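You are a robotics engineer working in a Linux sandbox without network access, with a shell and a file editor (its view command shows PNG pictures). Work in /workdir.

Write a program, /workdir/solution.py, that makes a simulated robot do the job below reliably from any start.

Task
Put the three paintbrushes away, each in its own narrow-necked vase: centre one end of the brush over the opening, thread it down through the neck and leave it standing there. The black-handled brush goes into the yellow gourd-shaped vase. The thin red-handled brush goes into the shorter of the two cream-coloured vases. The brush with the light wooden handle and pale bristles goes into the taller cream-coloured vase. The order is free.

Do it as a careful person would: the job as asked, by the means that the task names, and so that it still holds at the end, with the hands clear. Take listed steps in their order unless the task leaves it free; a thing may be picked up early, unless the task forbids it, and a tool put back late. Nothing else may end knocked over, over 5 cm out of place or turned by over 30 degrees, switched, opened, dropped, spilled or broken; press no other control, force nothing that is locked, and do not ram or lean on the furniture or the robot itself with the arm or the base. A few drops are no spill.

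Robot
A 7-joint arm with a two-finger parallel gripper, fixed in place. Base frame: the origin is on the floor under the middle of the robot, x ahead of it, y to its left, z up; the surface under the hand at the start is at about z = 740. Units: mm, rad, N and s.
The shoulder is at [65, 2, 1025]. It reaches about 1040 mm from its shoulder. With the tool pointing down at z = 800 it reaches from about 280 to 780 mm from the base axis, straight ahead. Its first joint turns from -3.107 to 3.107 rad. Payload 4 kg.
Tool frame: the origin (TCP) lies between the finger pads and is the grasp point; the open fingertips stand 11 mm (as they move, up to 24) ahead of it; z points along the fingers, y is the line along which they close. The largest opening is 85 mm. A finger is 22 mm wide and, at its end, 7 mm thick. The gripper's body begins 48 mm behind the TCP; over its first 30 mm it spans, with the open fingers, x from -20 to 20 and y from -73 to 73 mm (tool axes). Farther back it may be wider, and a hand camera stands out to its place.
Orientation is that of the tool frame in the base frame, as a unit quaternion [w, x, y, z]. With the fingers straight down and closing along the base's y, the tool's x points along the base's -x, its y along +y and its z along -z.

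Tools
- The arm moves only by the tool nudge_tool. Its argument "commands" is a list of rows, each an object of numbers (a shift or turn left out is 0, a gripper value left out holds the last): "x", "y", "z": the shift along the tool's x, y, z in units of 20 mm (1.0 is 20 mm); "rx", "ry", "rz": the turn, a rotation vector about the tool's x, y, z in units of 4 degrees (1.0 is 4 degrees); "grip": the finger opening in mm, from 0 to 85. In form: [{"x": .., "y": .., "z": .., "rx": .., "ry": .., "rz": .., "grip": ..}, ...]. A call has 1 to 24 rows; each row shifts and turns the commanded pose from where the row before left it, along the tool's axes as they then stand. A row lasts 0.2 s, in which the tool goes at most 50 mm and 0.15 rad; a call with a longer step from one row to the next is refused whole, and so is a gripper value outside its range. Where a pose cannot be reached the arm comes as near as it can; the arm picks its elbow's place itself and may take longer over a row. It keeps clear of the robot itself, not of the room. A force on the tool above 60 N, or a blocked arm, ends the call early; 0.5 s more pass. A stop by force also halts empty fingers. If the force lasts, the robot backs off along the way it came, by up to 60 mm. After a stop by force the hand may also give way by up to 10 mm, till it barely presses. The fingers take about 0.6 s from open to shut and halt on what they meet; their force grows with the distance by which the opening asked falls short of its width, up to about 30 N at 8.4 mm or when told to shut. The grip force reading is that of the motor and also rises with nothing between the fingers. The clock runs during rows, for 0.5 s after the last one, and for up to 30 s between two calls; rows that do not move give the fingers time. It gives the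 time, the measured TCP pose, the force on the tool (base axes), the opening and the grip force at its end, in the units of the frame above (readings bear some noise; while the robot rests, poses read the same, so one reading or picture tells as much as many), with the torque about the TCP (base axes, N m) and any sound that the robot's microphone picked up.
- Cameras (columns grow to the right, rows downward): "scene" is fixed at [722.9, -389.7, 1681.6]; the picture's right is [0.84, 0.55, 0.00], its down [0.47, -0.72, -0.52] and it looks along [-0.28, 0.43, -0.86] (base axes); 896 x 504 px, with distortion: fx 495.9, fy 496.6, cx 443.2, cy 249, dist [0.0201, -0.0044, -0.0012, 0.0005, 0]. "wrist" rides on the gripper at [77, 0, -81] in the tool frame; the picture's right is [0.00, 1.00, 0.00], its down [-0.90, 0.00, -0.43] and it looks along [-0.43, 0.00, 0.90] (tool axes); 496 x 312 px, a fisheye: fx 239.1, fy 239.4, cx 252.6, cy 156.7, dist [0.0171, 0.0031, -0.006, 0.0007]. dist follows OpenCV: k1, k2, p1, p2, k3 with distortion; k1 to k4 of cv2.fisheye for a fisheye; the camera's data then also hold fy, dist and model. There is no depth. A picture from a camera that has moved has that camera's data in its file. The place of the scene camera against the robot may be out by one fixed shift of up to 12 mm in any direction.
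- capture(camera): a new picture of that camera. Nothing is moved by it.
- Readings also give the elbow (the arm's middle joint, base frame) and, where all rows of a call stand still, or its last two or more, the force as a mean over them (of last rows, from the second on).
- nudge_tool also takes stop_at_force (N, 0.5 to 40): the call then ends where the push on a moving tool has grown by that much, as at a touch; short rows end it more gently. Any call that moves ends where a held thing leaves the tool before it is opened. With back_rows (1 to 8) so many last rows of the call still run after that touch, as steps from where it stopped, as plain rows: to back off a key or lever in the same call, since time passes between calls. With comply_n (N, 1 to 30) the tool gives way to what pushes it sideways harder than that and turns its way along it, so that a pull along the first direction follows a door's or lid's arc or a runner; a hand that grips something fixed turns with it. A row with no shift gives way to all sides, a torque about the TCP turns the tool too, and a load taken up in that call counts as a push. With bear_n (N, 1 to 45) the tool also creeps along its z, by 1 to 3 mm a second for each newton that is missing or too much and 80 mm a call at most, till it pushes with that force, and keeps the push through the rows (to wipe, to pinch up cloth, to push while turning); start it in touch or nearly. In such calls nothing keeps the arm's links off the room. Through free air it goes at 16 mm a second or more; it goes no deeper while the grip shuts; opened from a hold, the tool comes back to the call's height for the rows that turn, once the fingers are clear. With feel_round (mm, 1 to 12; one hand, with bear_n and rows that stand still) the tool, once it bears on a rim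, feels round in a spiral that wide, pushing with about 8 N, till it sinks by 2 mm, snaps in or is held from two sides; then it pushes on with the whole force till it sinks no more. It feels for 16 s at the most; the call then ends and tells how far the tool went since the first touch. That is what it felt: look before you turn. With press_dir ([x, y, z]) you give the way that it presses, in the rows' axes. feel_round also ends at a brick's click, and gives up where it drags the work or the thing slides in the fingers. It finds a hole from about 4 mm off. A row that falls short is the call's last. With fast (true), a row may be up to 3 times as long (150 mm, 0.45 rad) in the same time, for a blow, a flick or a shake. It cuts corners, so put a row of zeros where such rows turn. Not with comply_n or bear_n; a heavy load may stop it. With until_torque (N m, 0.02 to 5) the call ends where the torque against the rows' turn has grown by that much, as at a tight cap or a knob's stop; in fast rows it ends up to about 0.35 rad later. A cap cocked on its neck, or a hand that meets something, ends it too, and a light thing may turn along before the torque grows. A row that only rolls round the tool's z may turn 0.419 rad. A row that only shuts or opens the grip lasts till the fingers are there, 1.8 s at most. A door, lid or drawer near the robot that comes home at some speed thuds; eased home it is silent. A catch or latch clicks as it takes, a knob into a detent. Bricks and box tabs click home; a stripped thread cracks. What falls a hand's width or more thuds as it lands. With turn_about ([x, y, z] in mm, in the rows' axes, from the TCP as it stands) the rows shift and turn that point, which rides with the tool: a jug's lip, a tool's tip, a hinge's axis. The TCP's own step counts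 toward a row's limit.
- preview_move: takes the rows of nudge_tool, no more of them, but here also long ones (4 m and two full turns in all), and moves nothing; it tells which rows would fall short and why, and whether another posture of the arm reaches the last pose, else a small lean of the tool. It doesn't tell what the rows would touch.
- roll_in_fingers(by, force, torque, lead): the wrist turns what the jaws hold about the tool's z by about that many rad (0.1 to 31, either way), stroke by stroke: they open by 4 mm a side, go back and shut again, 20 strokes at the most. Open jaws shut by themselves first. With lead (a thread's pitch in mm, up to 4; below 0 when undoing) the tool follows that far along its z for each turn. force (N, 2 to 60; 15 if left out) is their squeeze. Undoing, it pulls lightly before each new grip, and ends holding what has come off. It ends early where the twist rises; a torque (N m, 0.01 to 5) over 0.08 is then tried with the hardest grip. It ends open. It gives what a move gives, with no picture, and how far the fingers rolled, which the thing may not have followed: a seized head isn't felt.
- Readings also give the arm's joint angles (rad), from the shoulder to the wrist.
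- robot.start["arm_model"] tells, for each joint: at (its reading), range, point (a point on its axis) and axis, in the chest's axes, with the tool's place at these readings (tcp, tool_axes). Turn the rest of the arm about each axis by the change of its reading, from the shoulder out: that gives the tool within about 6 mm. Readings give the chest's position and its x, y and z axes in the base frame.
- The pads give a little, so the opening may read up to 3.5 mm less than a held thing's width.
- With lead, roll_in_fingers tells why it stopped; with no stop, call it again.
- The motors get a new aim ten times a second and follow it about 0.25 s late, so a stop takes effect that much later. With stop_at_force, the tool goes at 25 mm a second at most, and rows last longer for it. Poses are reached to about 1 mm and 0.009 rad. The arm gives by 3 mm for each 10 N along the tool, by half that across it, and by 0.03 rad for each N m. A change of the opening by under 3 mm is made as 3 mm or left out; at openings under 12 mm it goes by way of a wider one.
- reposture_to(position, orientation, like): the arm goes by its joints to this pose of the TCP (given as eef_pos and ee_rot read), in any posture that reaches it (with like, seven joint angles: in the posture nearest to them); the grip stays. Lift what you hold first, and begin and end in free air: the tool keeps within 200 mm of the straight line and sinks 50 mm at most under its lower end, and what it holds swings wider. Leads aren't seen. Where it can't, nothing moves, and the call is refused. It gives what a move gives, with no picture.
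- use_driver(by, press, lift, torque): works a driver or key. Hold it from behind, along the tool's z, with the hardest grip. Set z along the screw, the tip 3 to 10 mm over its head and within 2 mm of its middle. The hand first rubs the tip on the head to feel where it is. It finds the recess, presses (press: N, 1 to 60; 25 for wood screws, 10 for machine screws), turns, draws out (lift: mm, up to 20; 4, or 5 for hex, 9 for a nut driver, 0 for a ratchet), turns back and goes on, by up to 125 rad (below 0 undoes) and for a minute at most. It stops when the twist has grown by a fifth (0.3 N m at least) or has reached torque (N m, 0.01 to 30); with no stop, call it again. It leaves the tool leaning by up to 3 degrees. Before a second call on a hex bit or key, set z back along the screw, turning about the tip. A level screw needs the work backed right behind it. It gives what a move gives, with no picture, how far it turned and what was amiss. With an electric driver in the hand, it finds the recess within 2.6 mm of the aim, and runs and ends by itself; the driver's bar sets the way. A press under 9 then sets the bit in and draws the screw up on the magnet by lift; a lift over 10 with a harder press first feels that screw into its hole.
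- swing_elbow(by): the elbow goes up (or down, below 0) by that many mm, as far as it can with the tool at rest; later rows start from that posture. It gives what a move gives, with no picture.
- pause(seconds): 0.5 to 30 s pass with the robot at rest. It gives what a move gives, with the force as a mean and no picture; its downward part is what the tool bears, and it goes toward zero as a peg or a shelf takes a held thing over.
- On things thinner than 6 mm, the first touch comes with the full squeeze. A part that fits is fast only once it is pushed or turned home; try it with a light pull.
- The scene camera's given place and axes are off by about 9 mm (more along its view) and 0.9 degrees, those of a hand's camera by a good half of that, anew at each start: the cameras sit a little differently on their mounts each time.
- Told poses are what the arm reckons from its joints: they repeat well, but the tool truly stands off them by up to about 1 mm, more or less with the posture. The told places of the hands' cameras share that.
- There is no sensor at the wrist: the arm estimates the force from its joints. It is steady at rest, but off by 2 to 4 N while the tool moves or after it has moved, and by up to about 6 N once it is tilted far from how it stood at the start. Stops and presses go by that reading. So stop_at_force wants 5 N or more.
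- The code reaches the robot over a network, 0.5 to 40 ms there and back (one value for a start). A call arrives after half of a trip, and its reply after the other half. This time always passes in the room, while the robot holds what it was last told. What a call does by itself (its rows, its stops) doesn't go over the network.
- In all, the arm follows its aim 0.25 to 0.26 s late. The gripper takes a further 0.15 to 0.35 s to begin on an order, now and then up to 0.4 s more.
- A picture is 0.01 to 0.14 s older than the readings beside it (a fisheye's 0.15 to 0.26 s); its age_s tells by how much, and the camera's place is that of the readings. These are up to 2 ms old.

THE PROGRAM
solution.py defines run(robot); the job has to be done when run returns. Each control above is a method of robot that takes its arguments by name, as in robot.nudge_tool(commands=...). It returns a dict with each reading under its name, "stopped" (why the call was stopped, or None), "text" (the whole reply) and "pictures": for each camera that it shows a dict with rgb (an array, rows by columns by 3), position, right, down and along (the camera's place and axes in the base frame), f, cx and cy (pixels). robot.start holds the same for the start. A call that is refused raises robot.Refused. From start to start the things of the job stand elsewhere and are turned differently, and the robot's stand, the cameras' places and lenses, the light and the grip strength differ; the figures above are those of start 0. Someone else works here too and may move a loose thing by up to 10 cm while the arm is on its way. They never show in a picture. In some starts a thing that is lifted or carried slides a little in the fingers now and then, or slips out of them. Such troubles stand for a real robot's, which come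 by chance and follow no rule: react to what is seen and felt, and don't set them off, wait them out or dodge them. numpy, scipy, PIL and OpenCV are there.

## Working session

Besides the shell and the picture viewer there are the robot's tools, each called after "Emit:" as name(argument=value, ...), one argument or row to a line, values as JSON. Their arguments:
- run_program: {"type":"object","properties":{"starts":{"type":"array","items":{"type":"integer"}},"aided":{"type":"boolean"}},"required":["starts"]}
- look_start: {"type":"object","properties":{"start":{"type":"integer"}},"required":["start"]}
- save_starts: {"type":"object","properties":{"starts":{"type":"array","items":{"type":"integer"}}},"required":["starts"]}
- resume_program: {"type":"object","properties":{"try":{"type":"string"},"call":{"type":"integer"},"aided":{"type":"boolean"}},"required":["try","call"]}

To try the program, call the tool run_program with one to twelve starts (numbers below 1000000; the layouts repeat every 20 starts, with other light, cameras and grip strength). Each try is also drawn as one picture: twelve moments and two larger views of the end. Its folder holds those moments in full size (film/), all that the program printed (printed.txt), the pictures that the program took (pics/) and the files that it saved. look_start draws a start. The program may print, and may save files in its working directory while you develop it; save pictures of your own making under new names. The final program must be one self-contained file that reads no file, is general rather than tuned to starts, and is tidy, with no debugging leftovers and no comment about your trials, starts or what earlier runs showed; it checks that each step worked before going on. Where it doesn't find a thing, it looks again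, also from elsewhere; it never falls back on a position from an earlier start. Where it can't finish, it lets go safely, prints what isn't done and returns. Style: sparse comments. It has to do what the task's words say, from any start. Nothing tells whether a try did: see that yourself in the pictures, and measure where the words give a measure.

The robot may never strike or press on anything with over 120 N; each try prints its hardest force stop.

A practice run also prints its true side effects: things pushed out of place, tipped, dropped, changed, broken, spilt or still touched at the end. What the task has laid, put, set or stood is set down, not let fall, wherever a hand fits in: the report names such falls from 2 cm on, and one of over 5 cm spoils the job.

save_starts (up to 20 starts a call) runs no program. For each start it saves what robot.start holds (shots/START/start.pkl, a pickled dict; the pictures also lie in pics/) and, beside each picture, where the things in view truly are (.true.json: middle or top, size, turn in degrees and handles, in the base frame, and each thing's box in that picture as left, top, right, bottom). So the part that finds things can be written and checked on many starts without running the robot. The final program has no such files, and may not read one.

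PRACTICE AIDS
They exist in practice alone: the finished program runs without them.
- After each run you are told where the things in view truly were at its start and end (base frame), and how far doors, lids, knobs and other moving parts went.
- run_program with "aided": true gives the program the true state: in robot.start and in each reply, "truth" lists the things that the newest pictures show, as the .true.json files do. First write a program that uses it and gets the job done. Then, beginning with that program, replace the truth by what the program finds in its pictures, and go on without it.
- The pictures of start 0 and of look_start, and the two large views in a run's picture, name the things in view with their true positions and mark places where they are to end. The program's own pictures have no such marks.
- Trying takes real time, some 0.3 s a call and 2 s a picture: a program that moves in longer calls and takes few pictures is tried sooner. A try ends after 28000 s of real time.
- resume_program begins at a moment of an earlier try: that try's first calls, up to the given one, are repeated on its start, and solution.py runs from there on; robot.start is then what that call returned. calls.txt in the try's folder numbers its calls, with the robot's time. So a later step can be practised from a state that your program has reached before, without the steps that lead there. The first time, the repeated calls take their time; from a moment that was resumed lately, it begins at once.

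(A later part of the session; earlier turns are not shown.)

```bash
cd /workdir/dev; sed -n 1,420p all.py
```

```text
"""Put three paintbrushes, handle first, into their vases."""
from collections import Counter, namedtuple

import cv2
import numpy as np
from scipy.interpolate import PchipInterpolator
from scipy.optimize import least_squares
from scipy.spatial.transform import Rotation as Rot

TABLE = 739.0
UP = np.array([0.0, 0.0, 1.0])
# The area that is searched, and the x and y from which on a brush is carried well over the table.
CORNER, SIZE = np.array([200.0, -360.0]), np.array([640.0, 1080.0])
INNER = np.array([480.0, -90.0])

# Vase outlines as (height, radius) pairs.
VASES = {
    "gourd vase": dict(yellow=True, lip=15.5, throat=(136, 11.2), outline=[
        (0, 21.5), (15, 34.3), (35, 37.7), (55, 32.6), (68, 27.8), (82, 34.6), (98, 35.6), (118, 26), (135, 16.3), (152, 17.4)]),
    "short cream vase": dict(yellow=False, lip=16, throat=(93, 10.6), outline=[
        (0, 24), (20, 32), (38, 37.5), (60, 31), (80, 20), (98, 16.8), (117, 19.6)]),
    "tall cream vase": dict(yellow=False, lip=21.7, throat=(130, 17), outline=[
        (0, 28), (25, 35.6), (50, 43), (80, 39.7), (110, 26.6), (130, 23), (152, 25)]),
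}
CAMERA = np.array([77.0, 0.0, -81.0])
# Places to look from, as (x, y, yaw of the hand).
STATIONS = [(470, -90, 1.6), (470, 180, 1.6), (470, 450, 1.6), (560, 420, 0), (560, 170, 0), (560, -80, 0),
            (600, -140, -1.4), (580, 160, -1.2)]
OTHER_STATIONS = [(660, -180, -0.8), (660, 60, -0.6), (660, 300, -0.4), (520, 560, 0.8), (380, 330, 0.8),
                  (380, 60, 0.4), (380, -180, 0)]
YAWS = np.arange(8) * np.pi / 4
TRIES = 3
SWEEP = (70, 40, 10, -20)
MOUNT_SPREAD = np.array([4, 4, 5, 0.008, 0.008, 0.008])

# A stretch of a brush: where it ends (from the handle's tip), its half width, its two hues against the table's,
# how they shift in warmer light, and their spread.
Part = namedtuple("Part", "end half hues warmer spread")
# grip: where to hold it for threading; openings: the fingers' opening by place along it; taper: the handle's half
# width at 0 and 120 mm; mark: its most telling part; least: the lowest score that counts as found.
BRUSHES = {
    "red brush": dict(
        vase="short cream vase", grip=132, openings={0: 4, 56: 7.5, 100: 8.7, 132: 9.2, 160: 8.7, 180: 6.5},
        taper=(1.3, 4.5), mark=1, least=0.27, hue=(0, 1, -0.5), parts=[
            Part(50, 2.5, (0.34, 0.08), (0.08, 0.06), (0.1, 0.05)),
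            Part(165, 4.2, (0.43, 0.1), (0.08, 0.06), (0.09, 0.06)),
            Part(196, 3, (-0.065, -0.07), (0.05, 0.08), (0.055, 0.1)),
            Part(225, 2.5, (0.01, 0.08), (0.03, 0.05), (0.08, 0.12))]),
    "wooden brush": dict(
        vase="tall cream vase", grip=158, openings={0: 7, 70: 10, 120: 11.4, 130: 11.4, 134: 18},
        taper=(2.3, 6), mark=2, least=0.45, parts=[
            Part(70, 3.7, (0.02, 0.13), (0.06, 0.02), (0.04, 0.045)),
            Part(143, 5.5, (0.01, 0.16), (0.09, 0.02), (0.055, 0.06)),
            Part(172, 8.5, (-0.117, -0.125), (0.02, 0.08), (0.03, 0.07)),
            Part(200, 9, (-0.123, -0.01), (0, 0.05), (0.06, 0.08))]),
    "black brush": dict(
        vase="gourd vase", grip=152, openings={0: 7, 25: 8, 72: 10.1, 114: 11.4, 130: 12},
        taper=(2, 5.3), mark=3, least=0.29, parts=[
            Part(60, 3, (-0.01, -0.02), (0.07, 0.13), (0.022, 0.04)),
            Part(100, 4.5, (0.01, 0.03), (0.07, 0.16), (0.028, 0.055)),
            Part(134, 5, (0.035, 0.08), (0.04, 0.11), (0.035, 0.07)),
            Part(163, 5, (-0.105, -0.13), (0.01, 0.06), (0.025, 0.05)),
            Part(190, 5, (0, -0.044), (0.025, 0.04), (0.023, 0.028))]),
}

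# Distance from the handle's tip, camera toward the bristles (1) or the tip (-1), and the tool's lean.
Grasp = namedtuple("Grasp", "along side lean")


class Setback(Exception):
    """A step did not work out."""


def heading(angle):
    return np.array([np.cos(angle), np.sin(angle), 0.0])


def tool_axes(yaw, lean):
    """Fingers down, camera side toward yaw; a positive lean lowers the camera side."""
    x = heading(yaw) * np.cos(lean) - UP * np.sin(lean)
    z = -UP * np.cos(lean) - heading(yaw) * np.sin(lean)
    return np.column_stack([x, np.cross(z, x), z])


def turn_between(a, b):
    return Rot.from_matrix(a.T @ b).as_rotvec()


def hand_spheres():
    paired = [(6, 23, 15, 9), (-6, 23, 15, 9), (0, 25, 2, 14), (0, 33, -22, 20), (0, 41, -45, 22),
              (0, 49, -70, 22), (0, 20, -80, 30), (62, 24, -160, 27), (-38, 8, -109, 24)]
    single = [(85, 0, -107, 22), (60, 0, -122, 12)] + [(0, 0, z, 41) for z in range(-125, -260, -30)]
    return np.array(paired + [(x, -y, z, r) for x, y, z, r in paired] + single, float)


class Planner:
    """Kinematics, and clearance of the arm from what stands on the table."""

    def __init__(self, start):
        model = start["arm_model"]
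        chest, axes = np.array(start["chest position"]), np.array(start["chest axes"])
        self.home, self.limits = np.array(model["at"]), np.array(model["range"])
        self.points = np.array(model["point"]) @ axes + chest
        self.axes = np.array(model["axis"]) @ axes
        self.axes /= np.linalg.norm(self.axes, axis=1, keepdims=True)
        self.tcp = np.array(model["tcp"]) @ axes + chest
        self.tool = Rot.from_matrix((np.array(model["tool_axes"]) @ axes).T).as_matrix()
        self.cross = np.array([np.cross(np.eye(3), a) for a in self.axes])
        self.hand = hand_spheres()
        self.load = np.zeros((0, 4))
        self.obstacles, self.far_side = {}, 765.0
        self.rng = np.random.default_rng(0)

    def forward(self, q):
        q = np.atleast_2d(q) - self.home
        R, t = np.tile(np.eye(3), (len(q), 1, 1)), np.zeros((len(q), 3))
        points, axes = np.empty((2, len(q), 7, 3))
        for j, K in enumerate(self.cross):
            points[:, j], axes[:, j] = R @ self.points[j] + t, R @ self.axes[j]
            a = q[:, j, None, None]
            R = R @ (np.eye(3) + np.sin(a) * K + (1 - np.cos(a)) * (K @ K))
            t = points[:, j] - R @ self.points[j]
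        return R @ self.tcp + t, R @ self.tool, points, axes

    def inverse(self, p, R, q, steps=30, margin=0.1):
        q = np.array(np.atleast_2d(q), float)
        for _ in range(steps):
            at, axes_at, points, axes = self.forward(q)
            D = R @ axes_at.transpose(0, 2, 1)
            error = np.hstack([(p - at) / 400, Rot.from_matrix(D).as_rotvec()])
            J = np.concatenate([np.cross(axes, at[:, None] - points) / 400, axes], 2)
            dq = (J @ np.linalg.solve(J.transpose(0, 2, 1) @ J + 1e-3 * np.eye(6), error[..., None]))[..., 0]
            dq /= np.maximum(1, 2 * np.abs(dq).max(1, keepdims=True))
            q = np.clip(q + dq, self.limits[:, 0] + margin, self.limits[:, 1] - margin)
        return q, np.linalg.norm(error, axis=1) < 2e-3

    def gap(self, centres, radii, ignore=None):
        """Least distance of sets of spheres from the vases and from the clutter at the far side."""
        height = centres[..., 2] - TABLE
        far = np.stack([self.far_side - centres[..., 0], height - 150])
        gap = np.where(far.max(0) > 0, np.linalg.norm(np.maximum(far, 0), axis=0), far.max(0))
        for name, (xy, outline) in self.obstacles.items():
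            if name != ignore:
                out = np.linalg.norm(centres[..., :2] - xy, axis=-1)[..., None] - outline[:, 1]
                gap = np.minimum(gap, np.hypot(np.maximum(out, 0), height[..., None] - outline[:, 0]).min(-1))
        return (gap - radii).min(-1)

    def hand_gap(self, p, R, ignore=None):
        spheres = np.vstack([self.hand, self.load])
        return self.gap(p[..., None, :] + spheres[:, :3] @ np.swapaxes(R, -1, -2), spheres[:, 3], ignore)

    def arm_gap(self, q):
        points = self.forward(q)[2]
        t = np.linspace(0, 1, 7)[:, None]
        centres = np.concatenate([points[:, a, None] * (1 - t) + points[:, b, None] * t for a, b in ((1, 3), (3, 5))], 1)
        return np.minimum(self.gap(centres, 55), centres[..., 2].min(1) - TABLE - 90)

    def postures(self, paths, now):
        """Postures that carry the tool along whole paths of poses: (cost, path index, first posture)."""
        seeds = []
        for path in paths:
            p = path[0][0]
            turn = np.arctan2(p[1], p[0] - self.points[0, 0])
            seeds.append(now)
            for swing, roll, bend in np.ndindex(3, 3, 2):
                seeds.append([turn + 0.4 * (swing - 1), 0.6, 0.7 * (swing - 1), 1.5, 2.0 * (roll - 1), 2 * bend - 1, 0])
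        q = np.array(seeds, float)
        index = np.repeat(np.arange(len(paths)), len(q) // len(paths))
        first, cost = None, np.zeros(len(q))
        for k in range(len(paths[0])):
            p = np.array([path[k][0] for path in paths])[index]
            R = np.array([path[k][1] for path in paths])[index]
            if k == 0:
                q = self.inverse(p, R, q, 12, -10)[0]
                q = (q + np.pi) % (2 * np.pi) - np.pi
            before = q
            q, ok = self.inverse(p, R, q, 12, 0.15 if k == 0 else 0.0)
            slack = np.minimum(q - self.limits[:, 0], self.limits[:, 1] - q).min(1)
            ok &= (slack > 0.1) & (q[:, 3] > 0.3)
            if k == 0:
                first = q
            else:
                ok &= np.abs(q - before).max(1) < 0.7
                cost += np.abs(q - before).max(1)
            ok[ok] = self.arm_gap(q[ok]) > 15 if ok.any() else []
            weak = 4 * np.maximum(0.4 - slack, 0) + 2 * np.maximum(0.6 - q[:, 3], 0) + 2 * np.maximum(0.4 - np.abs(q[:, 5]), 0)
            cost += (weak + 0.5 * np.abs(q[:, 2]) + 0.5 * np.maximum(np.abs(q[:, 0]) - 1.5, 0)) * 3 / len(paths[0])
            q, first, cost, index = q[ok], first[ok], cost[ok], index[ok]
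            if not len(q):
                return []
        travel = np.abs(first - now)
        cost += 0.5 * travel.max(1) + 0.1 * travel.sum(1)
        return [(cost[i], index[i], first[i]) for i in np.argsort(cost)]

    def overhang(self, p, R):
        """How far the load's middle lies beyond the inner part of the table, toward the near and right edges."""
        if not len(self.load):
            return np.zeros(2)
        return np.maximum(INNER - (p + R @ self.load[:, :3].mean(0))[:, :2], 0).max(0)

    def route(self, start, goal, leeway):
        """Joint-space waypoints that keep the hand clear and its load over the table, or None."""
        ends = self.forward([start, goal])
        need = min(20, self.hand_gap(ends[0], ends[1]).min() - 2)
        floor = min(TABLE + 170, self.lowest(ends[0], ends[1]).min() - 10)
        overhang = self.overhang(ends[0], ends[1]) + leeway

        def clear(a, b):
            q = np.linspace(a, b, int(np.abs(b - a).max() / 0.04) + 2)
            p, R = self.forward(q)[:2]
            return (self.lowest(p, R).min() > floor and np.hypot(*(p[:, :2] - self.points[0, :2]).T).min() > 130
                    and np.all(self.overhang(p, R) < overhang)
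                    and self.hand_gap(p, R).min() > need and self.arm_gap(q).min() > 5)

        if clear(start, goal):
            return [goal]
        for spread in (0.2, 0.4, 0.8):
            share = self.rng.uniform(0.2, 0.8, (80, 1))
            vias = start + share * (goal - start) + self.rng.normal(0, spread, (80, 7))
            vias = np.clip(vias, self.limits[:, 0] + 0.15, self.limits[:, 1] - 0.15)
            for via in sorted(vias, key=lambda v: np.linalg.norm(v - start) + np.linalg.norm(goal - v)):
                if clear(start, via) and clear(via, goal):
                    return [via, goal]
        return None

    def lowest(self, p, R):
        spheres = np.vstack([self.hand, self.load])
        return p[..., 2] + (R[..., 2, :] @ spheres[:, :3].T - spheres[:, 3]).min(-1)

    def legs(self, a, b):
        """Cut a joint move into pieces in which the tool goes nearly straight."""
        p = self.forward(np.linspace(a, b, 15))[0]
        bow = np.linalg.norm(p - np.linspace(p[0], p[-1], 15), axis=1).max()
        if bow < 130 and p[:, 2].min() > min(p[0, 2], p[-1, 2]) - 30:
            return [b]
        return self.legs(a, (a + b) / 2) + self.legs((a + b) / 2, b)


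class Arm:
    """Moves of the real arm, each checked against the readings."""

    def __init__(self, robot):
        self.robot = robot
        self.plan = Planner(robot.start)
        self.holding = False
        self.note(robot.start)

    def note(self, reply):
        w, x, y, z = reply["ee_rot"]
        self.p, self.R = np.array(reply["eef_pos"], float), Rot.from_quat([x, y, z, w]).as_matrix()
        self.q, self.width = np.array(reply["joint angles"], float), reply["gripper_width"]
        if self.holding and self.width < 3:
            self.holding = False
            raise Setback("it slipped out of the fingers")
        return not reply["stopped"]

    def rest(self, seconds=0.5):
        self.note(self.robot.pause(seconds=seconds))

    def grip(self, width):
        self.note(self.robot.nudge_tool(commands=[dict(grip=float(width))]))

    def line(self, p, R=None, step=25.0, **options):
        """Go straight to a pose, by at most step mm a row."""
        turn = np.zeros(3) if R is None else turn_between(self.R, R)
        count = int(max(np.linalg.norm(p - self.p) / step, np.linalg.norm(turn) / 0.1)) + 1
        rows = []
        for i in range(count):
            shift = (p - self.p) @ self.R @ Rot.from_rotvec(turn * i / count).as_matrix() / count / 20
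            rows.append(dict(zip(("x", "y", "z", "rx", "ry", "rz"), map(float, [*shift, *np.degrees(turn) / count / 4]))))
        for i in range(0, count, 24):
            if not self.note(self.robot.nudge_tool(commands=rows[i:i + 24], **options)):
                return False
        return np.linalg.norm(p - self.p) < 6

    def lower(self, p, step, force):
        """Go down to p or till the tool meets something twice at one height; true if it got there."""
        met = None
        for _ in range(4):
            if self.line(p, step=step, stop_at_force=force):
                return True
            if met is not None and met - self.p[2] < 2:
                break
            met = self.p[2]
            self.line(self.p + 3 * UP)
        return False

    def swing(self, q, splits=3):
        """Go by the joints to a posture, in halves if the whole move is refused."""
        p, R = self.plan.forward(q)[:2]
        x, y, z, w = Rot.from_matrix(R[0]).as_quat().tolist()
        try:
            return self.note(self.robot.reposture_to(position=p[0].tolist(), orientation=[w, x, y, z], like=q.tolist()))
        except self.robot.Refused:
            return splits > 0 and self.swing((self.q + q) / 2, splits - 1) and self.swing(q, splits - 1)

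    def travel(self, q, leeway):
        route = self.plan.route(self.q, q, leeway)
        return route is not None and all(self.swing(leg) for waypoint in route for leg in self.plan.legs(self.q, waypoint))

    def enter(self, paths):
        """Travel to the start of the handiest of these paths; gives its index, or None."""
        postures = self.plan.postures(paths, self.q)[:8] if paths else []
        for leeway in (20, 70, np.inf) if self.holding else (np.inf,):
            for _, index, q in postures:
                if self.travel(q, leeway):
                    return index
        return None


def sample(image, uv):
    uv = uv.astype(np.float32)
    flat = uv.reshape(-1, uv.shape[-2], 2)
    return cv2.remap(image, flat, None, cv2.INTER_LINEAR).reshape(uv.shape[:-1] + image.shape[2:])


class View:
    """One picture of the wrist camera; mount corrects the camera's given place (mm) and axes (rad)."""

    def __init__(self, picture, p, R, width, mount, held=()):
        self.p, self.R, self.width, self.mount = p, R, width, mount
        self.given = np.array(picture["position"], float)
        self.given_axes = Rot.from_matrix(np.column_stack([picture[k] for k in ("right", "down", "along")])).as_matrix()
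        self.focal, self.centre = np.array([picture["f"], picture["fy"]]), np.array([picture["cx"], picture["cy"]])
        self.lens = np.array(picture["dist"])
        self.lab = cv2.cvtColor(picture["rgb"].astype(np.float32) / 255, cv2.COLOR_RGB2Lab)
        self.lab[..., 1:] = cv2.GaussianBlur(self.lab[..., 1:], (0, 0), 0.8)
        self.free = self.unhidden(picture["rgb"].shape[:2], held)

    @property
    def eye(self):
        return self.given + self.given_axes @ self.mount[:3]

    def project(self, points):
        X = (points - self.eye) @ (self.given_axes @ Rot.from_rotvec(self.mount[3:]).as_matrix())
        radius = np.hypot(X[..., 0], X[..., 1]) + 1e-9
        angle = np.minimum(np.arctan2(radius, X[..., 2]), 1.4)
        bent = angle * np.polyval([*self.lens[3::-1], 1], angle ** 2)
        return X[..., :2] * (bent / radius)[..., None] * self.focal + self.centre

    def unhidden(self, shape, held):
        """Mask of the pixels that the fingers, what they hold and the lens hood leave free."""
        free = np.zeros(shape, np.uint8)
        cv2.circle(free, tuple(int(c) for c in self.centre), int(1.08 * self.focal[0]), 1, -1)
        free[:2], free[-2:], free[:, :2], free[:, -2:] = 0, 0, 0, 0
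        half, back = self.width / 2, 13 * (self.width / 85) ** 2.5
        pad = [(x, half + y, z - back) for x in (-12, 12) for y, z in ((0, 25), (9, 25), (16, 12), (0, -16), (16, -16))]
        links = [(x, y, z) for x in (-20, 20) for y, z in ((half + 2, -14 - back), (half + 30, -14 - back), (76, -60), (12, -60))]
        for side in (1, -1):
            for corners in (pad, links):
                uv = self.project(self.p + (np.array(corners) * [1, side, 1]) @ self.R.T)
                cv2.fillConvexPoly(free, cv2.convexHull(np.round(uv).astype(np.int32)), 0)
        for *centre, radius in held:
            centre = self.p + self.R @ centre
            size = self.focal[0] * (radius + 1) / np.linalg.norm(centre - self.eye)
            cv2.circle(free, tuple(int(round(c)) for c in self.project(centre)), int(size + 1), 0, -1)
        return free.astype(np.float32)

    def plan_view(self, corner, size, height, cell):
        """The picture laid out on a level plane (rows along x), and where that is valid."""
        x, y = np.meshgrid(*(corner[i] + cell * np.arange(int(size[i] / cell) + 1) for i in (0, 1)), indexing="ij")
        uv = self.project(np.stack([x, y, np.full_like(x, TABLE + height, float)], -1))
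        return sample(self.lab, uv), sample(self.free, uv) > 0.99


def ring(count):
    angle = np.arange(count) * 2 * np.pi / count
    return np.column_stack([np.cos(angle), np.sin(angle), np.zeros(count)])


def outline_of(name, step=3.0):
    knots = np.array(VASES[name]["outline"], float)
    height = np.linspace(0, knots[-1, 0], int(knots[-1, 0] / step) + 1)
    return np.column_stack([height, PchipInterpolator(*knots.T)(height)])


OUTLINES = {name: outline_of(name) for name in VASES}


def vase_contour(view, name, xy):
    """Edges of a vase as this view sees them: offsets from its foot, normals, and 1 where dark lies inside."""
    vase, outline = VASES[name], OUTLINES[name]
    top, eye = outline[-1, 0], view.eye - [*xy, TABLE]
    circle = ring(48)

    def shadow(points):
        return eye[:2] + (points[..., :2] - eye[:2]) * eye[2] / (eye[2] - points[..., 2:])

    points = outline[:, 1, None, None] * circle + outline[:, 0, None, None] * UP
    centres, radii = shadow(outline[:, :1] * UP), outline[:, 1] * eye[2] / (eye[2] - outline[:, 0])
    outer = (np.linalg.norm(shadow(points)[:, :, None] - centres, axis=-1) > radii - 0.02).all(-1)
    outer[:2] = False
    normals = np.broadcast_to(circle, points.shape)[outer]
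    lip = circle * vase["lip"] + top * UP
    throat = circle * vase["throat"][1] + vase["throat"][0] * UP
    open_to_view = np.linalg.norm(shadow(throat) - centres[-1], axis=1) < radii[-1] - 6
    offsets = np.vstack([points[outer], lip, throat[open_to_view]])
    return offsets, np.vstack([normals, circle, circle[open_to_view]]), np.arange(len(offsets)) >= outer.sum()


def find_edges(view, points, normals, rising, reach):
    """Nearest strong edge across each point: its pixel, the direction across it, its shift and its strength."""
    uv = view.project(points)
    along = view.project(points + np.cross(UP, normals)) - uv
    across = along[:, ::-1] * [1, -1] / np.linalg.norm(along, axis=1, keepdims=True)
    across *= np.sign(((view.project(points + normals) - uv) * across).sum(1))[:, None]
    t = np.arange(-reach - 1.5, reach + 1.6, 0.5)
    track = uv[:, None] + t[:, None] * across[:, None]
    lab = sample(view.lab, track)
    change = lab[:, 4:] - lab[:, :-4]
    strength = np.where(rising[:, None], np.maximum(change[..., 0], 0), np.linalg.norm(change, axis=2))
    peak = (strength[:, 1:-1] >= strength[:, :-2]) & (strength[:, 1:-1] > strength[:, 2:])
    t, rows = t[3:-3], np.arange(len(uv))
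    i = (peak * strength[:, 1:-1] * np.exp(-(t / reach) ** 2)).argmax(1)
    a, b, c = (strength[rows, i + k] for k in range(3))
    shift = t[i] + 0.25 * (a - c) / np.minimum(a - 2 * b + c, -1e-6) * peak[rows, i]
    strength = np.where(sample(view.free, track).min(1) > 0.99, b * peak[rows, i], np.nan)
    return uv + shift[:, None] * across, across, shift, strength
```

```bash
cd /workdir/dev; sed -n 420,745p all.py
```

```text
def fit_vases(sightings, places, reaches, mount=None):
    """Move the vases, and the camera's mount if given, until their contours lie on the pictures' edges."""
    names = list(places)
    x = np.concatenate([[*places[n], 0, 0] for n in names] + ([] if mount is None else [mount]))
    for reach in reaches:
        matches = []
        for view, name in sightings:
            k = 4 * names.index(name)
            offsets, normals, rising = vase_contour(view, name, x[k:k + 2])
            depth = 1 - offsets[:, 2:] / VASES[name]["outline"][-1][0]
            points = offsets + [*x[k:k + 2], TABLE] + depth * [*x[k + 2:k + 4], 0]
            uv, across, _, strength = find_edges(view, points, normals, rising, reach)
            ok = strength > 2
            matches.append((view, k, offsets[ok], depth[ok], uv[ok], across[ok], strength[ok] / (strength[ok] + 8)))

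        def errors(x):
            out = [np.array([x[k + 2:k + 4] for k in range(0, 4 * len(names), 4)]).ravel() * 0.5]
            if mount is not None:
                mount[:] = x[-6:]
                out.append(mount / MOUNT_SPREAD)
            for view, k, offsets, depth, uv, across, weight in matches:
                points = offsets + [*x[k:k + 2], TABLE] + depth * [*x[k + 2:k + 4], 0]
                out.append(weight * ((view.project(points) - uv) * across).sum(1))
            return np.concatenate(out)

        x = least_squares(errors, x, loss="cauchy", f_scale=0.15 * reach + 0.2, x_scale="jac", max_nfev=8).x
        errors(x)
    return {n: x[4 * i:4 * i + 2] for i, n in enumerate(names)}


def vase_match(view, name, xy):
    """How well a vase at this place explains the picture, from 0 to 1; None if too little of it is in view."""
    offsets, normals, rising = vase_contour(view, name, xy)
    _, _, shift, strength = find_edges(view, offsets + [*xy, TABLE], normals, rising, 2.5)
    seen = ~np.isnan(strength)
    if min(seen[rising].mean(), seen[~rising].mean()) < 0.35:
        return None
    support = np.nan_to_num(strength / (strength + 4)) * np.exp(-(shift / 1.5) ** 2)
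    return np.sqrt(support[seen & rising].mean() * support[seen & ~rising].mean())


def colour_fits(view, name, xy):
    offsets, _, rising = vase_contour(view, name, xy)
    belly = view.project(offsets[~rising] * [0.75, 0.75, 1] + [*xy, TABLE])
    hues = tones(sample(view.lab, belly))[sample(view.free, belly) > 0.99, 2]
    return len(hues) > 0 and (np.median(hues) > 0.45) == VASES[name]["yellow"]


def rim_peaks(view, name, corner, size, count=5):
    """Places where a thin bright ring of the rim's size surrounds something darker."""
    vase, cell = VASES[name], 1.5
    top, radius = vase["outline"][-1]
    lab, ok = view.plan_view(corner - 30, size + 60, top, cell)
    grad = np.array(np.gradient(cv2.GaussianBlur(np.log(lab[..., 0] + 10), (0, 0), 0.8)))
    grad *= ok / (np.hypot(*grad) + 0.03)
    offset = np.mgrid[-20:21, -20:21] * cell
    r = np.hypot(*offset) + 1e-6
    inner, outer = (np.exp(-(r - at) ** 2 / 2) for at in (vase["lip"], radius + 0.5))
    kernel = (inner / inner.sum() - 0.7 * outer / outer.sum()) * offset / r
    response = sum(cv2.filter2D(g.astype(np.float32), -1, k) for g, k in zip(grad, kernel))[20:-20, 20:-20]
    peaks = np.argwhere((response == cv2.dilate(response, np.ones((15, 15)))) & (response > 0.25))
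    return [corner + cell * p for p in sorted(peaks, key=lambda p: -response[tuple(p)])[:count]]


def spot_vase(views, name, corner, size):
    """The sightings (view, place) of a vase that agree best with each other."""
    spots = [(vase_match(view, name, xy) or 0, view, xy) for view in views for xy in rim_peaks(view, name, corner, size)]
    spots = sorted((spot for spot in spots if spot[0] > 0.25 and colour_fits(spot[1], name, spot[2])), key=lambda spot: spot[0])
    groups = [{view: (match, xy) for match, view, xy in spots if np.linalg.norm(xy - spot[2]) < 22} for spot in spots]
    best = max(groups, key=lambda group: sum(match ** 3 for match, _ in group.values()), default={})
    return [(view, xy) for view, (_, xy) in best.items()]


def calibrate(spots, mount):
    """Find the camera's true mount from the vases' rims as seen from several sides; gives the vases' places."""
    names = list(spots)
    rims = [(view, i, view.project(np.array([*xy, TABLE + OUTLINES[n][-1, 0]])))
            for i, n in enumerate(names) for view, xy in spots[n]]

    def errors(x):
        mount[:] = x[:6]
        places = [np.array([*x[6 + 2 * i:8 + 2 * i], TABLE + OUTLINES[n][-1, 0]]) for i, n in enumerate(names)]
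        return np.concatenate([mount / MOUNT_SPREAD] + [view.project(places[i]) - uv for view, i, uv in rims])

    guess = np.concatenate([mount] + [np.median([xy for _, xy in spots[n]], 0) for n in names])
    x = least_squares(errors, guess, loss="soft_l1", x_scale="jac").x
    errors(x)
    places = {n: x[6 + 2 * i:8 + 2 * i] for i, n in enumerate(names)}
    return fit_vases([(view, n) for n in names for view, _ in spots[n]], places, (4, 3, 2), mount)


def mouth_shows(view, name, xy):
    """Whether a bright rim round a dark throat shows between the fingers, where the vase should be."""
    height, radius = VASES[name]["throat"]
    top, rim = VASES[name]["outline"][-1]
    centres = np.array([(*(xy + np.array(shift) - 4), TABLE) for shift in np.ndindex(9, 9)])[:, None]
    means = []
    for points in (np.vstack([ring(16) * radius * share for share in (0.4, 0.75)]) + height * UP, ring(32) * (rim - 1) + top * UP):
        uv = view.project(centres + points)
        free = sample(view.free, uv) > 0.99
        means.append((tones(sample(view.lab, uv))[..., 0] * free).sum(1) / np.where(free.sum(1) > 2, free.sum(1), np.nan))
    contrast = np.nan_to_num(means[1] - means[0])
    mouth_shows.dbg = contrast.max()
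    return contrast.max() > 0.9


def mouth_change(name, before, after, xy):
    """The share of a vase's mouth that looks different in a later picture from the same place."""
    top, rim = VASES[name]["outline"][-1]
    points = np.vstack([ring(40) * radius for radius in np.arange(4, rim + 1, 2)]) + (TABLE + top) * UP
    now = fit_vases([(after, name)], {name: xy}, (8, 4, 2))[name]
    mouth_change.dbg = now - xy, vase_match(after, name, now)
    if (vase_match(after, name, now) or 0) < 0.3:
        return 0.0
    old, new = (tones(sample(view.lab, view.project(points + [*place, 0]))) for view, place in ((before, xy), (after, now)))
    return np.mean(unlike(new - old - np.median(new - old, 0), np.array([0.15, 0.05, 0.06])) > 0.5)


def tones(lab):
    """Log brightness and two hues that do not depend on the strength of the light."""
    light = lab[..., :1] + 16
    return np.concatenate([np.log(light), lab[..., 1:] / light], -1)


def table_tone(views):
    plans = [view.plan_view(np.array([380, -150]), (250, 650), 0, 5) for view in views]
    return np.median(np.concatenate([tones(lab[ok]) for lab, ok in plans]), 0)


def length_of(name):
    return BRUSHES[name]["parts"][-1].end


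def parts_at(name, along):
    """The numbers of the parts at these distances from the handle's tip, and their figures as arrays."""
    parts = BRUSHES[name]["parts"]
    index = np.searchsorted([part.end for part in parts], along)
    return index, Part(*(np.float32(figures)[index] for figures in zip(*parts)))


def unlike(difference, spread):
    square = ((difference / spread) ** 2).sum(-1)
    return square / (square + 3)


class TableMap:
    """The table from above at 1 mm a cell, merged from views, without what the vases hide."""

    def __init__(self, views, corner, size, tone, obstacles):
        self.corner, total, weights = corner, 0, 1e-9
        for view in views:
            lab, ok = view.plan_view(corner, size, 6, 1)
            eye, ok = view.eye - [*corner, TABLE + 6], ok.astype(np.uint8)
            for xy, outline in obstacles.values():
                for height, radius in outline[outline[:, 0] < eye[2] - 10]:
                    scale = eye[2] / (eye[2] + 6 - height)
                    centre = eye[:2] + (xy - corner - eye[:2]) * scale
                    cv2.circle(ok, (int(centre[1]), int(centre[0])), int((radius + 3) * scale), 0, -1)
            x, y = np.ogrid[:ok.shape[0], :ok.shape[1]]
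            weight = ok * (300 * eye[2] / ((x - eye[0]) ** 2 + (y - eye[1]) ** 2 + eye[2] ** 2)) ** 4
            total, weights = total + weight[..., None] * (tones(lab) - tone), weights + weight
        self.tones = cv2.blur((total / weights[..., None]).astype(np.float32), (2, 2), anchor=(0, 0))
        self.seen = (weights > 1e-4).astype(np.float32)

    def strips(self, poses, along, half):
        """Tones at five points across strips of these half widths (the outer two beside them), and whether seen."""
        across = np.column_stack([-half - 3.5, -0.5 * half, 0 * half, 0.5 * half, half + 3.5])
        cos, sin = np.cos(poses[:, 2, None, None]), np.sin(poses[:, 2, None, None])
        x = poses[:, 0, None, None] - self.corner[0] + along[:, None] * cos - across * sin
        y = poses[:, 1, None, None] - self.corner[1] + along[:, None] * sin + across * cos
        uv = np.stack([y, x], -1).reshape(len(poses), -1, 2)
        return sample(self.tones, uv).reshape(x.shape + (3,)), sample(self.seen, uv).reshape(x.shape).min(2) > 0.99

    def score(self, name, poses):
        """How much like this brush the table looks at these poses (middle x, y and heading to the bristles)."""
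        along = np.arange(2, length_of(name), 4.0)
        index, part = parts_at(name, along)
        tone, seen = self.strips(poses, along - length_of(name) / 2, part.half)
        inside = tone[:, :, 1:4].mean(2)
        hues = part.hues + np.float32([0, 0.5, 1])[:, None, None, None] * part.warmer
        fit = (1 + (((inside[..., 1:] - hues) / part.spread) ** 2).sum(-1) / 9) ** -3
        # A mere edge has the inside somewhere between its two flanks; a brush stands out from both.
        left, right = ((tone[:, :, k] - inside) / np.float32([0.18, 0.015, 0.03]) for k in (0, 4))
        share = np.clip((left * (left - right)).sum(2) / (((left - right) ** 2).sum(2) + 1e-6), 0, 1)
        ridge = unlike(left + share[..., None] * (right - left), 1)
        weight = np.where(index == BRUSHES[name]["mark"], 2.3, 1) / np.bincount(index)[index]
        return np.exp(np.log(np.where(seen, fit * (0.1 + 0.9 * ridge) + 0.05, 0.08)) @ weight / weight.sum()).max(0)

    def refine(self, name, pose):
        steps = np.array(list(np.ndindex(3, 3, 3)), float) - 1
        for size in (3, 3, 3, 3, 2, 2, 1, 1, 1, 0.5, 0.5):
            cos, sin = np.cos(pose[2]), np.sin(pose[2])
            poses = pose + size * steps @ [[2 * cos, 2 * sin, 0], [-0.7 * sin, 0.7 * cos, 0], [0, 0, 0.01]]
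            scores = self.score(name, poses)
            pose = poses[scores.argmax()]
        return scores.max(), pose

    def find(self, name, lying):
        """Likely (score, pose) of this brush, the best first, away from the others that are known to lie about."""
        parts, mark = BRUSHES[name]["parts"], BRUSHES[name]["mark"]
        alike = self.seen * (1 - unlike(self.tones[..., 1:] - parts[mark].hues, np.array(parts[mark].spread)))
        blob = cv2.GaussianBlur(alike, (0, 0), 4) - cv2.GaussianBlur(alike, (0, 0), 14)
        peaks = np.argwhere((blob == cv2.dilate(blob, np.ones((9, 9)))) & (blob > 0.03) & (self.distance(name, lying) > 12))
        offset = (parts[mark - 1].end + parts[mark].end - length_of(name)) / 2
        angle, reach = (a.ravel() for a in np.meshgrid(np.radians(np.arange(0, 360, 3)), offset + np.array([-8, 0, 8])))
        guesses = []
        for peak in sorted(peaks, key=lambda peak: -blob[tuple(peak)])[:30]:
            x, y = self.corner + peak
            poses = np.column_stack([x - reach * np.cos(angle), y - reach * np.sin(angle), angle])
            scores = self.score(name, poses)
            guesses.append((scores.max(), poses[scores.argmax()]))
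        guesses = sorted(guesses, key=lambda guess: -guess[0])[:8]
        return sorted((self.refine(name, pose) for _, pose in guesses), key=lambda guess: -guess[0])

    def room(self):
        """Distance from the nearest thing or edge, within the stretch of table in front of the robot."""
        fine = cv2.GaussianBlur(self.tones, (0, 0), 2)
        bare = (unlike(fine - cv2.GaussianBlur(self.tones, (0, 0), 8), np.array([0.08, 0.02, 0.03])) < 0.35) & (self.seen > 0)
        x, y = self.cells()
        bare &= (x > 375) & (x < 720) & (y > -190) & (y < 520)
        return cv2.distanceTransform(bare.astype(np.uint8), cv2.DIST_L2, 5)

    def cells(self):
        return np.indices(self.seen.shape) + self.corner[:, None, None]

    def distance(self, name, lying):
        """Distance of each cell from the brushes other than this one."""
        least = np.full(self.seen.shape, np.inf, np.float32)
        for other, pose in lying.items():
            if other != name:
                offset, half = np.moveaxis(self.cells(), 0, -1) - pose[:2], heading(pose[2])[:2] * length_of(other) / 2
                offset -= np.clip(offset @ half / (half @ half), -1, 1)[..., None] * half
                least = np.minimum(least, np.linalg.norm(offset, axis=-1), dtype=np.float32)
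        return least


def hand_pose(name, pose, grasp):
    """Where the tool stands when its shut fingers touch the table round a brush that lies at pose."""
    R = tool_axes(pose[2] + (np.pi if grasp.side < 0 else 0), grasp.lean)
    p = [*pose[:2], 0] + heading(pose[2]) * (grasp.along - length_of(name) / 2) - R @ [5 * np.sign(grasp.lean), 0, 21]
    p[2] = TABLE + 11 * abs(np.sin(grasp.lean)) + 24 * np.cos(grasp.lean)
    return p, R


def look_pose(target, height, yaw, side=0.0):
    """The tool's pose that puts the camera this high over a target, beside it by side times as much."""
    R = tool_axes(yaw, -0.3)
    return target + height * (UP - side * R[:, 1]) - R @ CAMERA, R


class Held:
    """A brush in the fingers: the pinched point of its axis and the way to its tip, in the tool's frame."""

    def __init__(self, name, pose, grasp, p, R):
        self.name, self.grasp = name, grasp
        self.pinch = ([*pose[:2], TABLE + 5] + heading(pose[2]) * (grasp.along - length_of(name) / 2) - p) @ R * [1, 0, 1]
        way = -heading(pose[2]) @ R * [1, 0, 1]
        self.way = self.first_way = way / np.linalg.norm(way)
        self.tries = 0

    def spheres(self, spare=0.0):
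        """Spheres that cover the brush, grown by spare times their distance from the fingers."""
        along = np.arange(0, length_of(self.name), 4.0)
        out, half = self.grasp.along - along, parts_at(self.name, along)[1].half
        return np.column_stack([self.pinch + out[:, None] * self.way, half + spare * abs(out)])

    def upright(self, tip, yaw):
        """The tool's pose in which the brush hangs straight down with its tip at this point."""
        forward = np.cross([0, 1, 0], self.way)
        forward /= np.linalg.norm(forward)
        R = np.column_stack([-UP, heading(yaw), np.cross(-UP, heading(yaw))]) @ [self.way, forward, np.cross(self.way, forward)]
        return tip + UP * self.grasp.along - R @ self.pinch, R

    def find_tip(self, views):
        """The way to the tip, from pictures with different things behind the handle; None if it does not show."""
        view, brush = views[-1], BRUSHES[self.name]
        open_to_view = view.unhidden(view.free.shape, ())
        angle, skew = (a.ravel() for a in np.meshgrid(self.grasp.lean + np.radians(np.arange(-16, 32, 0.4)), np.arange(-8, 9) * 0.003))
        ways = np.column_stack([-np.cos(angle), skew, np.sin(angle)])
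        along = np.linspace(0, self.grasp.along - 35, 50)
        points = view.p + (self.pinch + (self.grasp.along - along)[:, None] * ways[:, None]) @ view.R.T
        uv = view.project(points)
        half = np.interp(along, (0, 120), brush["taper"]) * view.focal[0] / np.linalg.norm(points - view.eye, axis=2)
        flanks = [uv + side * (half[..., None] + 2.2) * [1, 0] for side in (1, -1)]
        if "hue" in brush:
            colour = np.mean([v.lab @ np.float32(brush["hue"]) for v in views], 0)
            ridge = sum(np.clip((sample(colour, uv) - sample(colour, flank)) / 10, 0, 0.5) for flank in flanks)
        else:
            # The handle stays as it is while all that lies behind it changes.
            fingers = (open_to_view == 0) & (abs(np.indices(view.free.shape)[1] - view.centre[0]) < 60)
            labs = [v.lab + np.float32([16, 0, 0]) for v in views]
            labs = [lab * np.median(labs[-1][fingers, 0] / lab[fingers, 0]) for lab in labs]
            change = np.sqrt(np.var(labs, axis=0) @ np.float32([1, 0.3, 0.3]))
            beside = np.maximum(change, 4 * (cv2.erode(open_to_view, np.ones((1, 3))) == 0), dtype=np.float32)
            ridge = -np.clip(sample(change, uv) / 6 - 1, 0, 1)
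            for side, flank in zip((1, -1), flanks):
                inner, outer = sample(change, uv + side * np.maximum(half - 2, 0)[..., None] * [1, 0]), sample(beside, flank)
                ridge += np.clip((outer - inner) / (outer + 3), 0, 1)
        score = ((ridge - 0.3) * -np.gradient(uv[..., 1], axis=1)).sum(1) - 4000 * skew ** 2
        way = ways[score.argmax()] / np.linalg.norm(ways[score.argmax()])
        tip = view.project(view.p + view.R @ (self.pinch + self.grasp.along * way * [1, 0, 1]))
        self.dbg = score.max(), way, sample(open_to_view, tip + np.array([[-1, 0], [1, 0]])).min()
        if score.max() < (10 if "hue" in brush else 15):
            return None
        if sample(open_to_view, tip + np.array([[-1, 0], [1, 0]])).min() > 0.5:
            return way
        # A finger hides the very tip, but the handle may show far enough to tell that it has not sagged.
        return self.first_way if np.linalg.norm(way - self.first_way) < 0.06 else None

    def head_marks(self, view, ways):
        """The edges that cross the brush's head, for each way it may lie."""
        out = np.arange(6, length_of(self.name) - self.grasp.along + 3, 0.25)
        tone = cv2.GaussianBlur(tones(view.lab), (0, 0), sigmaX=3, sigmaY=1)
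        edges = unlike(np.gradient(tone, axis=0), np.float32([0.12, 0.02, 0.03]))
        marks = sample(edges, view.project(view.p + (self.pinch - out[:, None] * ways[:, None]) @ view.R.T))
        marks -= marks.mean(1, keepdims=True)
        return marks / (np.linalg.norm(marks, axis=1, keepdims=True) + 1e-9)

    def slid(self, before, after):
        """Whether the head has turned in the fingers between two pictures."""
        angles = np.radians(np.arange(-60, 61) / 4)
        ways = Rot.from_rotvec(angles[:, None] * [0, 1, 0]).apply(self.way)
        alike = self.head_marks(after, ways) @ self.head_marks(before, self.way[None])[0]
        return alike.max() > max(alike[abs(angles) < 0.03].max() + 0.2, 0.85)
```

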